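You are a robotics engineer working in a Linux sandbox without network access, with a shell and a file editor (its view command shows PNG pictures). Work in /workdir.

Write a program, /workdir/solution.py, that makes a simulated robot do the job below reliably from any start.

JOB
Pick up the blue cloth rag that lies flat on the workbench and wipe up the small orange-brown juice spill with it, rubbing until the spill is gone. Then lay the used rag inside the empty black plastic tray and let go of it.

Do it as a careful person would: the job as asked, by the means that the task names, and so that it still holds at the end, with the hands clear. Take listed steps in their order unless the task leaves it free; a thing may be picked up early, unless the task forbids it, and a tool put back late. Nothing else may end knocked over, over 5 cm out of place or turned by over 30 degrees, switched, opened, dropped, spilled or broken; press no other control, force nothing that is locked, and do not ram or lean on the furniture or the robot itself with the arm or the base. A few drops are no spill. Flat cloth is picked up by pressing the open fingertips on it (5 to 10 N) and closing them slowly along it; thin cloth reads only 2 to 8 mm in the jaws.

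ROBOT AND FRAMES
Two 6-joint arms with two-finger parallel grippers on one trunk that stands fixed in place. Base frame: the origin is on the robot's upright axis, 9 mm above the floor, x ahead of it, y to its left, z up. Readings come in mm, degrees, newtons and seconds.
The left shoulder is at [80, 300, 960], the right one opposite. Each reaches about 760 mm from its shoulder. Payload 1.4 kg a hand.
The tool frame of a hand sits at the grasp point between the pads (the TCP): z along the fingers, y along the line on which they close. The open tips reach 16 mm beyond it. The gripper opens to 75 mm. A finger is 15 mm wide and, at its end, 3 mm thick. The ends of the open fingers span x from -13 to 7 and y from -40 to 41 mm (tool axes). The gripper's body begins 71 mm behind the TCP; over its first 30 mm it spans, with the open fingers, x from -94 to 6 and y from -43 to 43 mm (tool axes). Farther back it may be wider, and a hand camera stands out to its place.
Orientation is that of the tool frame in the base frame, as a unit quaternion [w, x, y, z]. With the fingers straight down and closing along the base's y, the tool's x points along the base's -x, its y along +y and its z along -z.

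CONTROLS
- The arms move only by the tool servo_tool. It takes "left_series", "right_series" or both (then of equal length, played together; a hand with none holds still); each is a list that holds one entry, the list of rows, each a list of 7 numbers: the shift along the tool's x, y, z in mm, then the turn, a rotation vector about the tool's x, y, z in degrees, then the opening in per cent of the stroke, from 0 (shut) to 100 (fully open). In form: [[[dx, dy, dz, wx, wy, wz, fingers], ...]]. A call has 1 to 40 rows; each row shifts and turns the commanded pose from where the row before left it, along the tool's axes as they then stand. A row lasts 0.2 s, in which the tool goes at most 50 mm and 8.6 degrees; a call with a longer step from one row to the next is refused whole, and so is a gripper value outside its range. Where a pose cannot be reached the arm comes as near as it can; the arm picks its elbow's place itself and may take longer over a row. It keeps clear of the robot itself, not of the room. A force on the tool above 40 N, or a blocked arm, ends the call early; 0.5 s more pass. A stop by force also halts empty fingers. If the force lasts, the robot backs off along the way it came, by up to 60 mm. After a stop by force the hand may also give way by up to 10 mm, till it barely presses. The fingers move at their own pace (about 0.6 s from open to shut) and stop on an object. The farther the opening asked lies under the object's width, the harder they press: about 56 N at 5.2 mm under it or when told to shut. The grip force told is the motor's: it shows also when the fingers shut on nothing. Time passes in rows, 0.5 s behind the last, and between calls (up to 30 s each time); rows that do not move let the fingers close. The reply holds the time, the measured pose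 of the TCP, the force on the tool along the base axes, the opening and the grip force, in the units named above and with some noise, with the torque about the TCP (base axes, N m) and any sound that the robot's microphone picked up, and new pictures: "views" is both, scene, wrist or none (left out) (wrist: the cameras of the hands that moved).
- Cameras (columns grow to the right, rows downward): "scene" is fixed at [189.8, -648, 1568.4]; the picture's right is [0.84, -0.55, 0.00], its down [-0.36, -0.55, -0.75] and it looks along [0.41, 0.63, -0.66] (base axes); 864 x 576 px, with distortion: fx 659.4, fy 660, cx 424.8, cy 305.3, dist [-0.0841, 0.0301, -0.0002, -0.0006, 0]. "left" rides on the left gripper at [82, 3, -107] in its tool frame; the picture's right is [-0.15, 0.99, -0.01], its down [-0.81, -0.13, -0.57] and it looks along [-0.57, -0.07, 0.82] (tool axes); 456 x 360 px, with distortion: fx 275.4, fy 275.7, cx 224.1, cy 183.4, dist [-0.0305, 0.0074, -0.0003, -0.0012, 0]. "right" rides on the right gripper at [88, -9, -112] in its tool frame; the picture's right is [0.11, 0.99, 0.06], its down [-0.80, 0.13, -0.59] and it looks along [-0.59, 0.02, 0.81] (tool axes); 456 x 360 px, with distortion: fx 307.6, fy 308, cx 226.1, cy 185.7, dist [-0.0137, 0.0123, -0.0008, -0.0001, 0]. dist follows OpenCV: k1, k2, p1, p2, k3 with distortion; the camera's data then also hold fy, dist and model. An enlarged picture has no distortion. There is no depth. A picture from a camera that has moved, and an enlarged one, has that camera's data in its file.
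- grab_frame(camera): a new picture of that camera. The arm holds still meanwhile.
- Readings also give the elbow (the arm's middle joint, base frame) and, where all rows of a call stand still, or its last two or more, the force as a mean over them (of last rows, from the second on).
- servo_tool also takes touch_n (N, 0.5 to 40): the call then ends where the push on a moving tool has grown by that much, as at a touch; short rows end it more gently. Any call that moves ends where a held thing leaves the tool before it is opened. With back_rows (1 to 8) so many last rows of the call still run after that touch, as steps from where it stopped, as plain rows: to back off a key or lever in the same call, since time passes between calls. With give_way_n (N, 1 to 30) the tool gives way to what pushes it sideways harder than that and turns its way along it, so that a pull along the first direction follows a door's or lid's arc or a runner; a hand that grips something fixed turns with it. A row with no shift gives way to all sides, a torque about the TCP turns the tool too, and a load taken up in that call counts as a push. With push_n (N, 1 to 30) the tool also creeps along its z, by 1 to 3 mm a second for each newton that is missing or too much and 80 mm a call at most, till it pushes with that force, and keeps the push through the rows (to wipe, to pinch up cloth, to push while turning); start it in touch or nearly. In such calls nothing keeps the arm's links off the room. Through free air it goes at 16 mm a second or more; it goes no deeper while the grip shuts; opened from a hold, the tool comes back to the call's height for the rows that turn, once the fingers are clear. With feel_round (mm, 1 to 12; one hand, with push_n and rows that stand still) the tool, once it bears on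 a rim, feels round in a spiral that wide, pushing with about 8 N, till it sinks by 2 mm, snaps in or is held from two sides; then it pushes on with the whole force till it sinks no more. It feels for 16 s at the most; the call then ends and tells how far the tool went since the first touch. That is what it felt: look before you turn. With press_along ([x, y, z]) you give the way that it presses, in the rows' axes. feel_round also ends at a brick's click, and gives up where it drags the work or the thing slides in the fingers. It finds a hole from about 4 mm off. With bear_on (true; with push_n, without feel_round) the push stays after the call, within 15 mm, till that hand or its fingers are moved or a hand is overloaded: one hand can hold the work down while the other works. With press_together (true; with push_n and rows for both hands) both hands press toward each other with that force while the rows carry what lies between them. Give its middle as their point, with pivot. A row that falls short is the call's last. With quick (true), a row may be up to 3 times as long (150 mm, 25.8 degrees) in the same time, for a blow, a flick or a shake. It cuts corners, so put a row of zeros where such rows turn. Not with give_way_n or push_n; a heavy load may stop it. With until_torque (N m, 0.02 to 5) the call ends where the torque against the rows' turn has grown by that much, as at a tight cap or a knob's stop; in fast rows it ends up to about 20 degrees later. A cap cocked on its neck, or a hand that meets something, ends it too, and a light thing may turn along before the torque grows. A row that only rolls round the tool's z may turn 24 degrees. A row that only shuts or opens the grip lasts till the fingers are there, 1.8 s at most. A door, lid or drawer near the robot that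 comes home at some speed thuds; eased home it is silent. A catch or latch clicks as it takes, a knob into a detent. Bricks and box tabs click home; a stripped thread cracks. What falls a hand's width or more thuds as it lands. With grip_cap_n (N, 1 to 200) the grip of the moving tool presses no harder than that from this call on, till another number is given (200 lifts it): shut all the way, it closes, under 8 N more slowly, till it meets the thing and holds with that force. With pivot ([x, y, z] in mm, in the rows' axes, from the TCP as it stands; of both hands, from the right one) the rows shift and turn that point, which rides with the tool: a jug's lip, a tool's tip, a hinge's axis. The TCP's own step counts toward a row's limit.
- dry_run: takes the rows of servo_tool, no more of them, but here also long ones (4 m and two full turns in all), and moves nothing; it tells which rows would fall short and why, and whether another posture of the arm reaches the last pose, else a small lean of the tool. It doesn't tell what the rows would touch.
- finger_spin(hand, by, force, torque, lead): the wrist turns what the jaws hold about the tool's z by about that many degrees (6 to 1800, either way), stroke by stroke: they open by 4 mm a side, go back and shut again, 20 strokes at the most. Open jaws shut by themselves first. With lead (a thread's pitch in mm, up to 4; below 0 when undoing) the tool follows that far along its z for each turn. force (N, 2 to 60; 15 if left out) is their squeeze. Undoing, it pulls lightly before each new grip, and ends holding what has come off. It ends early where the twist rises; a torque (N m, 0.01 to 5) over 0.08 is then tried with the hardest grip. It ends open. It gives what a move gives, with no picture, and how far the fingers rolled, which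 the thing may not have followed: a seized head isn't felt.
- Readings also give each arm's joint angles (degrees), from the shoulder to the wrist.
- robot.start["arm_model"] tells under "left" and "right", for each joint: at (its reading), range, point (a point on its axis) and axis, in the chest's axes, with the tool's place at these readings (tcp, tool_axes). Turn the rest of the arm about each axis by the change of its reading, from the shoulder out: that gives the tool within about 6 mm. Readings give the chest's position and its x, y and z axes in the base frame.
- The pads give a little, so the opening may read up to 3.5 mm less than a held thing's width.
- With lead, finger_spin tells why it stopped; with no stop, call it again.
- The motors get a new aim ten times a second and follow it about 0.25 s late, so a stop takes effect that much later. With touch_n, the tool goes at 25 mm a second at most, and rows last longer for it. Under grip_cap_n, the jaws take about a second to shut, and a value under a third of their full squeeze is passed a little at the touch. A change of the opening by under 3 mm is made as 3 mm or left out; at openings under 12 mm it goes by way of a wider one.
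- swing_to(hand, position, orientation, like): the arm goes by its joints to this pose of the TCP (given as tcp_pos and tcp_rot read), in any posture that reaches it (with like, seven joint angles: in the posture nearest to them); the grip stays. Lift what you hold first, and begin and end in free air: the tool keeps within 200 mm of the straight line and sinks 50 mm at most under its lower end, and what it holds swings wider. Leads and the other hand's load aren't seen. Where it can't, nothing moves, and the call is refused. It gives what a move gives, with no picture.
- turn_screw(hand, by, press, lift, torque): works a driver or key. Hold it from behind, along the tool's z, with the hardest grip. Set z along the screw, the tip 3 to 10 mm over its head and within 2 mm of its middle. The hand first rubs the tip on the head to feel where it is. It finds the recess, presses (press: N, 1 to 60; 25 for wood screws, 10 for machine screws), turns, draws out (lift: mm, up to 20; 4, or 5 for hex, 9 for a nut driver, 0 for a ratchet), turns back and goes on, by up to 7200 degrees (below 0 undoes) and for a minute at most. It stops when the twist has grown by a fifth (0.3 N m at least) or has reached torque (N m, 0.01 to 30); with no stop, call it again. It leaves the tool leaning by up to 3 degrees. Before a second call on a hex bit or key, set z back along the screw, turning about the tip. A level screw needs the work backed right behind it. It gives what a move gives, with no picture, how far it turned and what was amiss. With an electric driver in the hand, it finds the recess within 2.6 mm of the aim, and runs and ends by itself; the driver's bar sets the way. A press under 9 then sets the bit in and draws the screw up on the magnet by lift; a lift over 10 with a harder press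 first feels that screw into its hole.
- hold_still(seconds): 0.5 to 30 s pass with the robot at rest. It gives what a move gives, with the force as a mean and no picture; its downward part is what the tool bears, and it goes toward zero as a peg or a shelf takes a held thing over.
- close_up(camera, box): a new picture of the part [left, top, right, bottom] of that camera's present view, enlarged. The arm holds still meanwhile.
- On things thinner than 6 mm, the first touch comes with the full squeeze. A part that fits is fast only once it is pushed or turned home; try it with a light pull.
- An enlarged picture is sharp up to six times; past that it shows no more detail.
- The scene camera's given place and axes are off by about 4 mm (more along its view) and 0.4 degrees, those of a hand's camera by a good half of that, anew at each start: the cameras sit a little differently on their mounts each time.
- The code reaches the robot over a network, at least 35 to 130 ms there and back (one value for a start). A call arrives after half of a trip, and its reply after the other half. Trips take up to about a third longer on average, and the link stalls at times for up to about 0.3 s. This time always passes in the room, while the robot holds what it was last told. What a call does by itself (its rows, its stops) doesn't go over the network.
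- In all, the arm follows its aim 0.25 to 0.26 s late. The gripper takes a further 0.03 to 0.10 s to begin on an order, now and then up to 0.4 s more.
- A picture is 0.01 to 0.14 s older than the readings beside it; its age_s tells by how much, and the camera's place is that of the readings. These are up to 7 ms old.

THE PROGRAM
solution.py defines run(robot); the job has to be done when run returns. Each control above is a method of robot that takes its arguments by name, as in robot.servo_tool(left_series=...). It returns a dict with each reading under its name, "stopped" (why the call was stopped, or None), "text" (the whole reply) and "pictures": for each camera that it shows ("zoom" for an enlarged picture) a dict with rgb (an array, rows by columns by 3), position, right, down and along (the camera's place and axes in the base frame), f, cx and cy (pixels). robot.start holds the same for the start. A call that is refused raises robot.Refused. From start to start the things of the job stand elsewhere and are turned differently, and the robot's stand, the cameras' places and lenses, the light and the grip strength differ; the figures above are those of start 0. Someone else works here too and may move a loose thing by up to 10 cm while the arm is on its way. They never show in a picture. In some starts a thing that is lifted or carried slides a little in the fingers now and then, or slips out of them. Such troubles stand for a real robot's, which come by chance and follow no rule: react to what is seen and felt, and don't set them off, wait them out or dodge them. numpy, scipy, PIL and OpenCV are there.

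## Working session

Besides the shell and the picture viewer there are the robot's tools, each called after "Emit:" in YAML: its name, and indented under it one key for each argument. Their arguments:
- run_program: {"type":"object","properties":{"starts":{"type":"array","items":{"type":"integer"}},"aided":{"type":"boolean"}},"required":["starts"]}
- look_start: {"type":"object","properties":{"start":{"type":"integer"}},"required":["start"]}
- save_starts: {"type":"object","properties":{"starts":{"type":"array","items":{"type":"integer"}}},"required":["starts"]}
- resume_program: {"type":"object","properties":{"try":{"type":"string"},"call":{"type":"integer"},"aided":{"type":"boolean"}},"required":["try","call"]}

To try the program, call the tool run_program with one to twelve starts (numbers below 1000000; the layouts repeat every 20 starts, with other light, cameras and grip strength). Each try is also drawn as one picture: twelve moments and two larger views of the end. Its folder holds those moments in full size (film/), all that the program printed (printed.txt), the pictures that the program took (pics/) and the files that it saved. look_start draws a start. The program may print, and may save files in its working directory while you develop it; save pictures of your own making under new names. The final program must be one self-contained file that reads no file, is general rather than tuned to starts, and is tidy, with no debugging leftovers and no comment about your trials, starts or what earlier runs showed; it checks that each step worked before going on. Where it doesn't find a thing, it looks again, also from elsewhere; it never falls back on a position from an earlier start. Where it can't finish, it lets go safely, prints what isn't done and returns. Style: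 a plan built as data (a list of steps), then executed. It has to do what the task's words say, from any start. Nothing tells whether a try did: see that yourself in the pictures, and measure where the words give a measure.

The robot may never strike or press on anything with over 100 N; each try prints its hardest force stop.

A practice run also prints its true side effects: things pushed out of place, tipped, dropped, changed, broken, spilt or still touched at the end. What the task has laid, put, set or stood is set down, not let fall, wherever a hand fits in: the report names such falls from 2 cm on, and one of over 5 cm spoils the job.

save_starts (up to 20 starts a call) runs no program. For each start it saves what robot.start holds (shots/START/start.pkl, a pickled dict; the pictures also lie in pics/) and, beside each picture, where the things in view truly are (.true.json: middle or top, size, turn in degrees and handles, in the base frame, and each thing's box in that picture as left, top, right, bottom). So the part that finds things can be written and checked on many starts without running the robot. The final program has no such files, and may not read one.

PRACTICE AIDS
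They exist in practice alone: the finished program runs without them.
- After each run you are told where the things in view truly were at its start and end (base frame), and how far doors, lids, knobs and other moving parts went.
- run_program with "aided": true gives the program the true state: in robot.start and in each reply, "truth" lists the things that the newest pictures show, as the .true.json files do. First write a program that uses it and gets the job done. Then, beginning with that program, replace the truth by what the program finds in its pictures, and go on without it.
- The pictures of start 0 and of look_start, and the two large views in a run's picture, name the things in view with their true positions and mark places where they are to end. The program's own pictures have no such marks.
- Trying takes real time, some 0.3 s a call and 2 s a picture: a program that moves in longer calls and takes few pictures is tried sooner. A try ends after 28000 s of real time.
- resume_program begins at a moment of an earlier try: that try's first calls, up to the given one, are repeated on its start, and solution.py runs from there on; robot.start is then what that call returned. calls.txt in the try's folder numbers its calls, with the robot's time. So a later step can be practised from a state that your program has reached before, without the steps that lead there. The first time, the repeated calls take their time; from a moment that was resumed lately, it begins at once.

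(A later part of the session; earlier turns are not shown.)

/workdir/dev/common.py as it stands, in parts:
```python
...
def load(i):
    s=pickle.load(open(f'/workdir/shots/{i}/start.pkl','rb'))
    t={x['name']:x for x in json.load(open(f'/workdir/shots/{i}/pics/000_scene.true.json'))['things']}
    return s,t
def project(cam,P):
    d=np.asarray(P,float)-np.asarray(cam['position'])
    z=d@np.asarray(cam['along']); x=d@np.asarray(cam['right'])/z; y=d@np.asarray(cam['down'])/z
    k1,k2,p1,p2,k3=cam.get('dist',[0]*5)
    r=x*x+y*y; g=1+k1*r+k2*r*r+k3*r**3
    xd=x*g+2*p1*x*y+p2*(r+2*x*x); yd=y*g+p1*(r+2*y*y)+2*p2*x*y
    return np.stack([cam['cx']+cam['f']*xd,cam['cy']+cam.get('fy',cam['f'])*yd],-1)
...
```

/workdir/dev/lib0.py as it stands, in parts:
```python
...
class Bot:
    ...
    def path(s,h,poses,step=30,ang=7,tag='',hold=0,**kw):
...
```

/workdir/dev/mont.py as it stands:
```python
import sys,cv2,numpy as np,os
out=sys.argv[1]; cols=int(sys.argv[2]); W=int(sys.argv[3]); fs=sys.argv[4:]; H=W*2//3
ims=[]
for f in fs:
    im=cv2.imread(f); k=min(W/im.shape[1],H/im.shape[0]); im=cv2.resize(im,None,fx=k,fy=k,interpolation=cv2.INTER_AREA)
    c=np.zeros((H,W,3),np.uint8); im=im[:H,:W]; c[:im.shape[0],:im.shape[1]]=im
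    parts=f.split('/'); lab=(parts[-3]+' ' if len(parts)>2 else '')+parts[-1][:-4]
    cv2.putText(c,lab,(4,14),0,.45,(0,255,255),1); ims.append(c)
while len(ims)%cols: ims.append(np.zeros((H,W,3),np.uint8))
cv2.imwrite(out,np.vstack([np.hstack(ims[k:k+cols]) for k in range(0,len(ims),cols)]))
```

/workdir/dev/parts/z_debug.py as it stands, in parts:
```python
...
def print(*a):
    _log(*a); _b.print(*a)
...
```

```bash
cd /workdir; cmp solution.py runs/025_start213/solution.py && echo same; ls runs/025_start213/pics | grep png; cat runs/025_start213/calls.txt | cut -c1-110 | head -70; python3 dev/mont.py dev/m.png 4 500 runs/025_start213/pics/*scene.png
```

```text
same
000_left.png
000_right.png
000_scene.png
005_scene.png
006_scene.png
009_scene.png
012_scene.png
041_zoom.png
042_scene.png
053_scene.png
056_scene.png
059_scene.png
067_scene.png
077_scene.png
078_zoom.png
1 1.6 s servo_tool
2 2.5 s servo_tool
3 4.0 s servo_tool
4 5.0 s servo_tool
5 5.0 s grab_frame
6 5.6 s grab_frame
7 7.8 s servo_tool
8 8.9 s servo_tool
9 9.0 s grab_frame
10 11.3 s servo_tool
11 12.2 s servo_tool
12 12.3 s grab_frame
13 20.5 s servo_tool
14 21.8 s servo_tool
15 23.2 s servo_tool
16 25.1 s servo_tool
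17 28.6 s servo_tool
18 31.2 s servo_tool
19 32.5 s servo_tool
20 33.5 s servo_tool
21 36.2 s servo_tool
22 39.0 s servo_tool
23 41.8 s servo_tool
24 44.5 s servo_tool
25 47.3 s servo_tool
26 49.8 s servo_tool
27 52.5 s servo_tool
28 55.3 s servo_tool
29 58.0 s servo_tool
30 60.8 s servo_tool
31 62.7 s servo_tool
32 64.7 s servo_tool
33 64.7 s close_up
34 64.9 s grab_frame
35 67.1 s servo_tool
36 69.7 s servo_tool
37 70.6 s servo_tool
38 71.8 s servo_tool
39 72.6 s servo_tool
40 74.5 s servo_tool
41 75.7 s servo_tool
42 79.8 s servo_tool
43 79.9 s grab_frame
44 82.9 s servo_tool
45 84.1 s servo_tool
46 84.1 s grab_frame
47 86.4 s servo_tool
48 87.2 s servo_tool
49 87.3 s grab_frame
50 95.5 s servo_tool
51 96.8 s servo_tool
52 98.2 s servo_tool
53 100.2 s servo_tool
54 102.8 s servo_tool
55 102.8 s grab_frame
56 105.7 s servo_tool
57 107.5 s servo_tool
58 108.8 s servo_tool
59 109.5 s servo_tool
60 111.4 s servo_tool
61 112.8 s servo_tool
62 114.9 s servo_tool
63 115.0 s grab_frame
64 115.3 s close_up
```

View /workdir/dev/m.png

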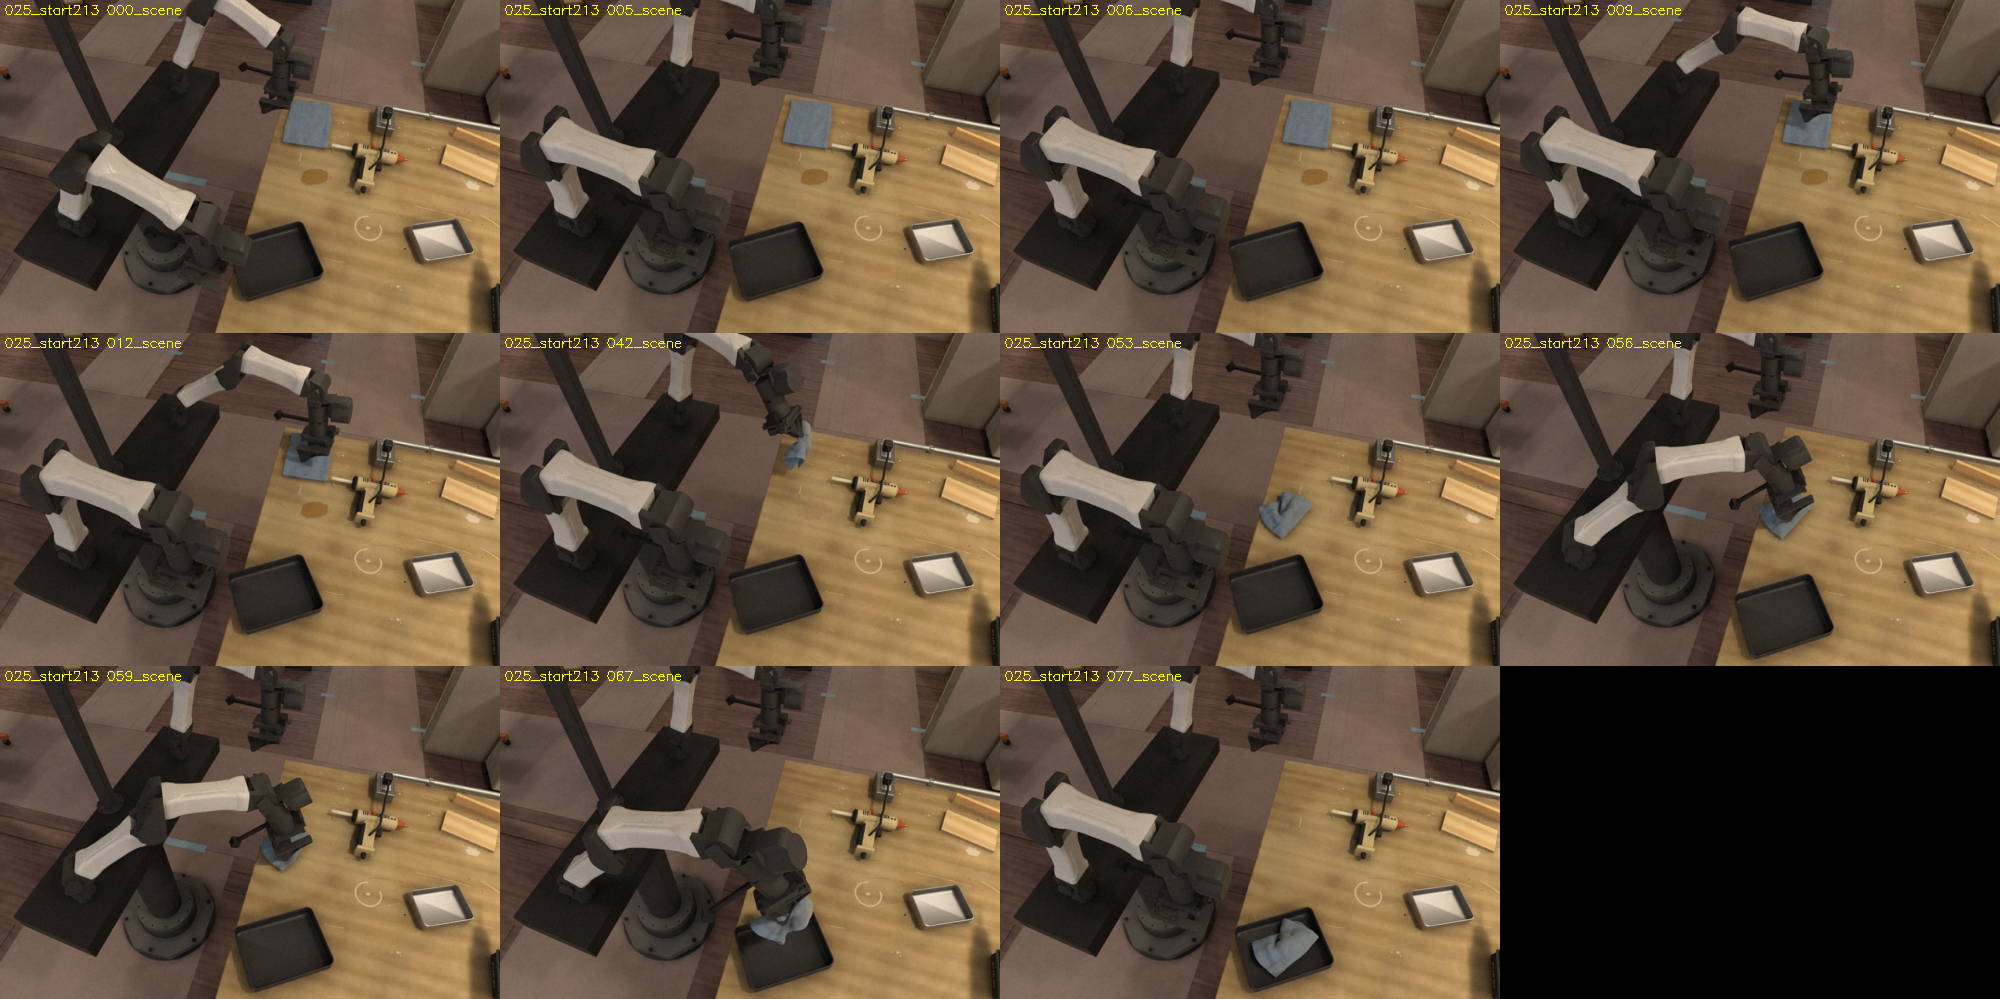

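```bash
cd /workdir; ls runs/025_start214/pics | grep png | tr '\n' ' '; python3 - <<'E'
import glob,json,cv2,numpy as np,sys
sys.path.insert(0,'dev')
from common import project
fs=sorted(glob.glob('runs/025_start214/pics/*scene.png'))[-9:]
ims=[]
for f in fs:
    cam=json.load(open(f[:-4]+'.json')); im=cv2.imread(f)
    c=project(cam,np.array([590,-60,900.])); W=600;k=W/240
    M=np.array([[k,0,W/2-k*c[0]],[0,k,W*0.4-k*c[1]]])
    o=cv2.warpAffine(im,M,(W,int(W*.75)),flags=cv2.INTER_CUBIC); cv2.putText(o,f[-13:-10],(4,20),0,.7,(0,255,255),2); ims.append(o)
cv2.imwrite('dev/m214.png',np.vstack([np.hstack(ims[i:i+3]) for i in (0,3,6)]))
E
python3 dev/sum.py runs/025_start21{2,3,4,5,6,7}; cp dev/m.png dev/mA.png; python3 dev/sum.py runs/025_start{218,219,5021,7731,31409,90247}; cp dev/m.png dev/mB.png
```

```text
000_left.png 000_right.png 000_scene.png 006_scene.png 007_scene.png 010_scene.png 012_scene.png 040_zoom.png 041_scene.png 052_scene.png 055_scene.png 058_scene.png 067_scene.png 068_scene.png 071_scene.png 074_scene.png 079_scene.png 089_scene.png 090_zoom.png 
```

View /workdir/dev/m214.png

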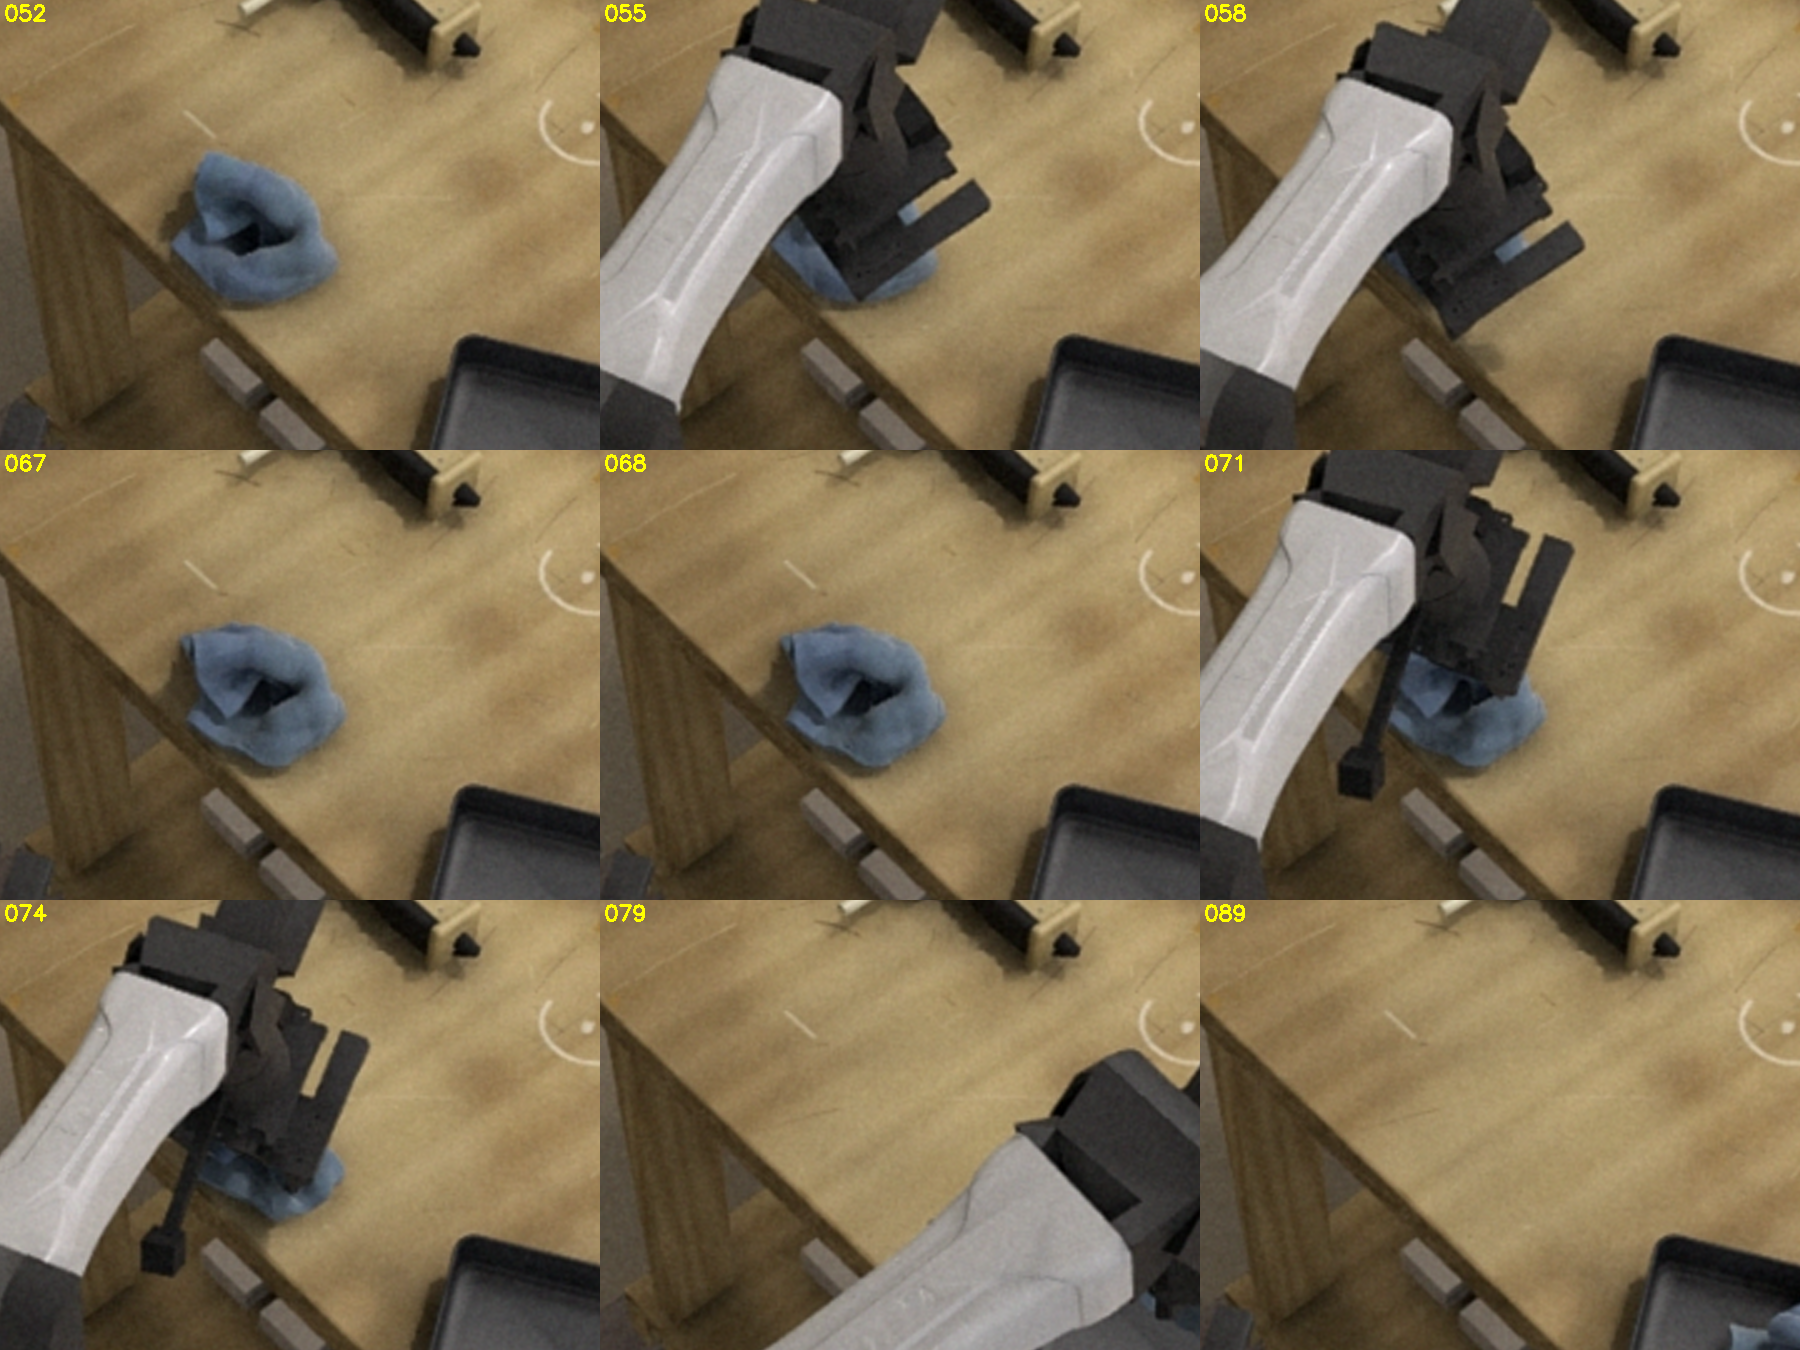

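View /workdir/dev/mA.png

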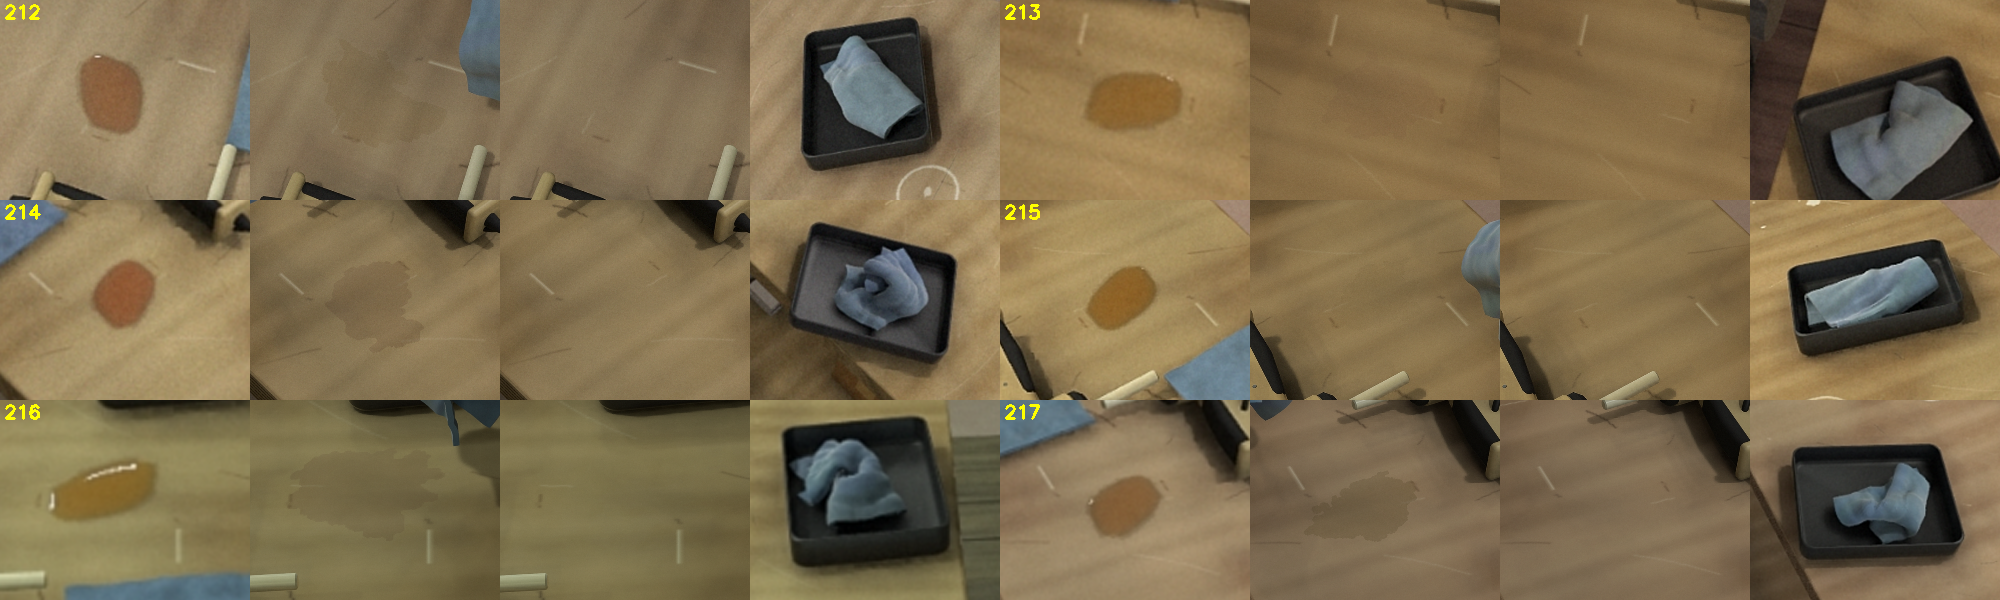

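View /workdir/dev/mB.png

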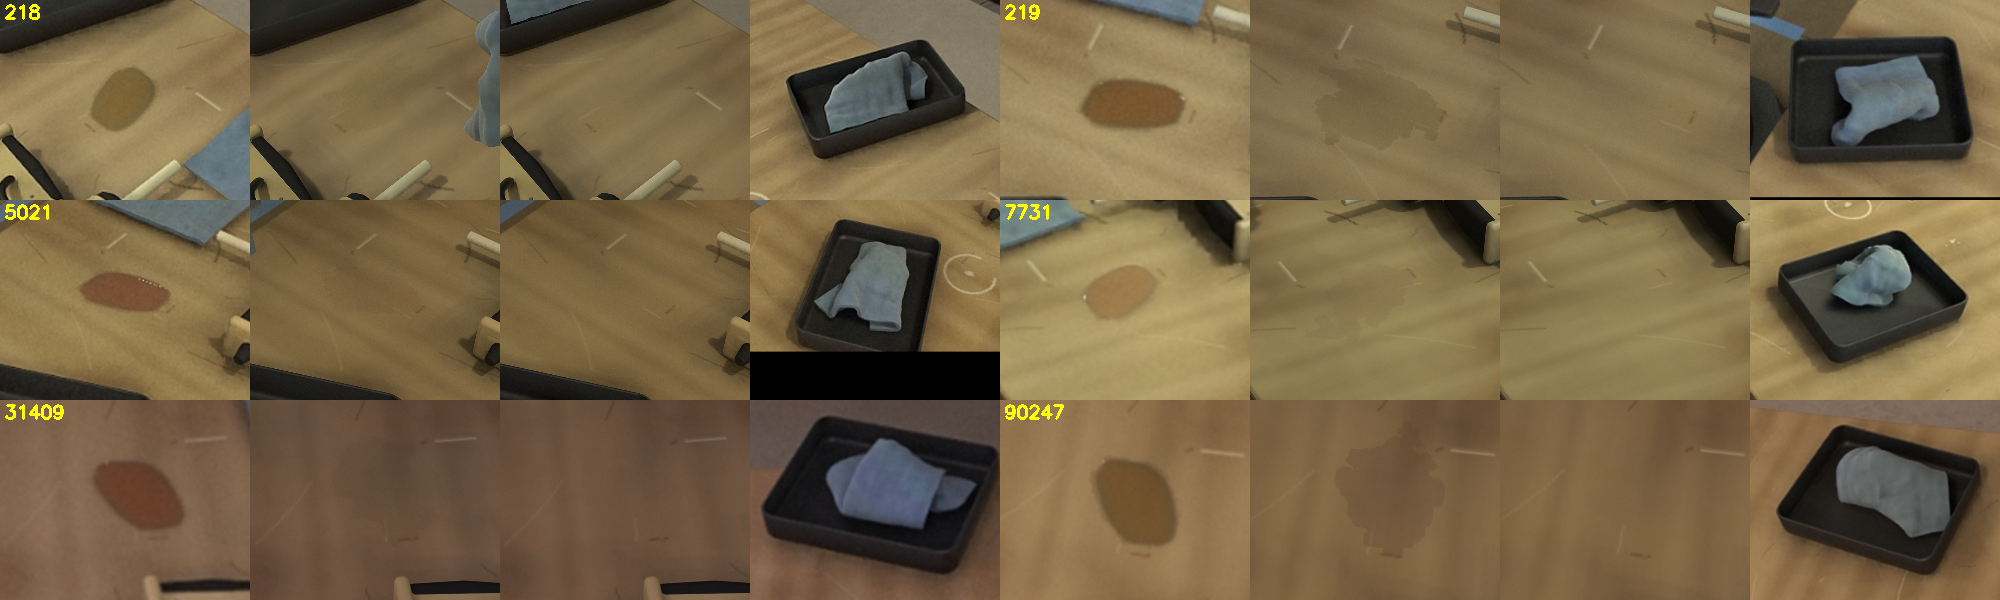

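```bash
cd /workdir; for d in runs/024_start* runs/025_start*; do cmp -s solution.py $d/solution.py || echo "differs $d"; done; cat runs/02[45]_start*/printed.txt | sort | uniq -c | grep -E "Done|Setback|Not done|Could not"; echo "-- io/debug words:"; grep -nE "open\(|pickle|imwrite|imread|truth|debug|TODO|sleep" solution.py; echo "-- prints:"; grep -n "print(" solution.py; echo "-- unused:"; python3 - <<'E'
import ast,re
src=open('solution.py').read(); t=ast.parse(src); names=set()
for n in ast.walk(t):
    if isinstance(n,(ast.FunctionDef,ast.ClassDef)): names.add(n.name)
    if isinstance(n,ast.Name) and isinstance(n.ctx,ast.Store): names.add(n.id)
    if isinstance(n,ast.alias): names.add(n.asname or n.name)
print([n for n in names if len(re.findall(r'\b'+re.escape(n)+r'\b',src))<2])
E
python3 dev/mont.py dev/m.png 6 330 $(for d in runs/024_start* runs/025_start*; do ls $d/pics/*scene.png | tail -1; done)
```

```text
     24 Done: the spill is wiped up and the rag lies in the tray.
      1 Setback while trying to get the rag into the hand on the tray's side: the fingers shut on nothing
-- io/debug words:
-- prints:
935:                print("The rag has come to lie inside the tray, beyond a new pinch; it stays there.")
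970:            print(f"Could not clear the hands: {trouble}")
994:            print(f"Setback while trying to {step.goal}: {trouble}")
998:                print("Not done: " + "; ".join(left.goal for left in PLAN[index:]))
1001:    print("Done: the spill is wiped up and the rag lies in the tray.")
-- unused:
[]
```

View /workdir/dev/m.png

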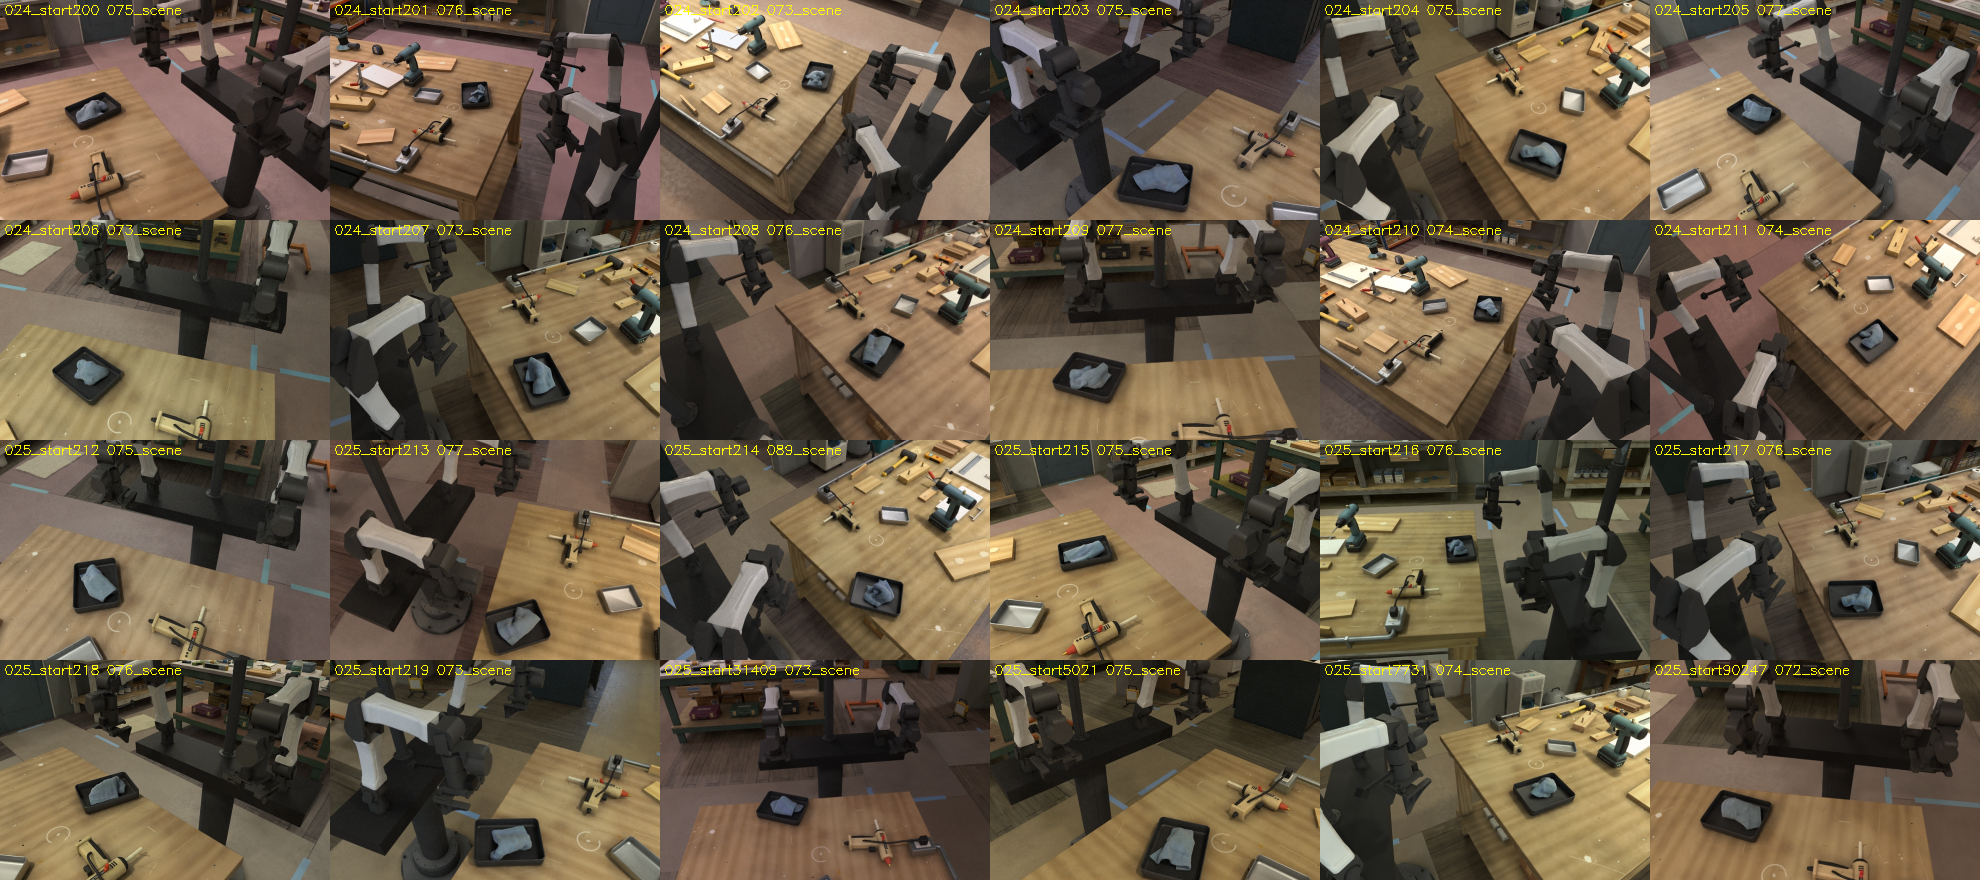

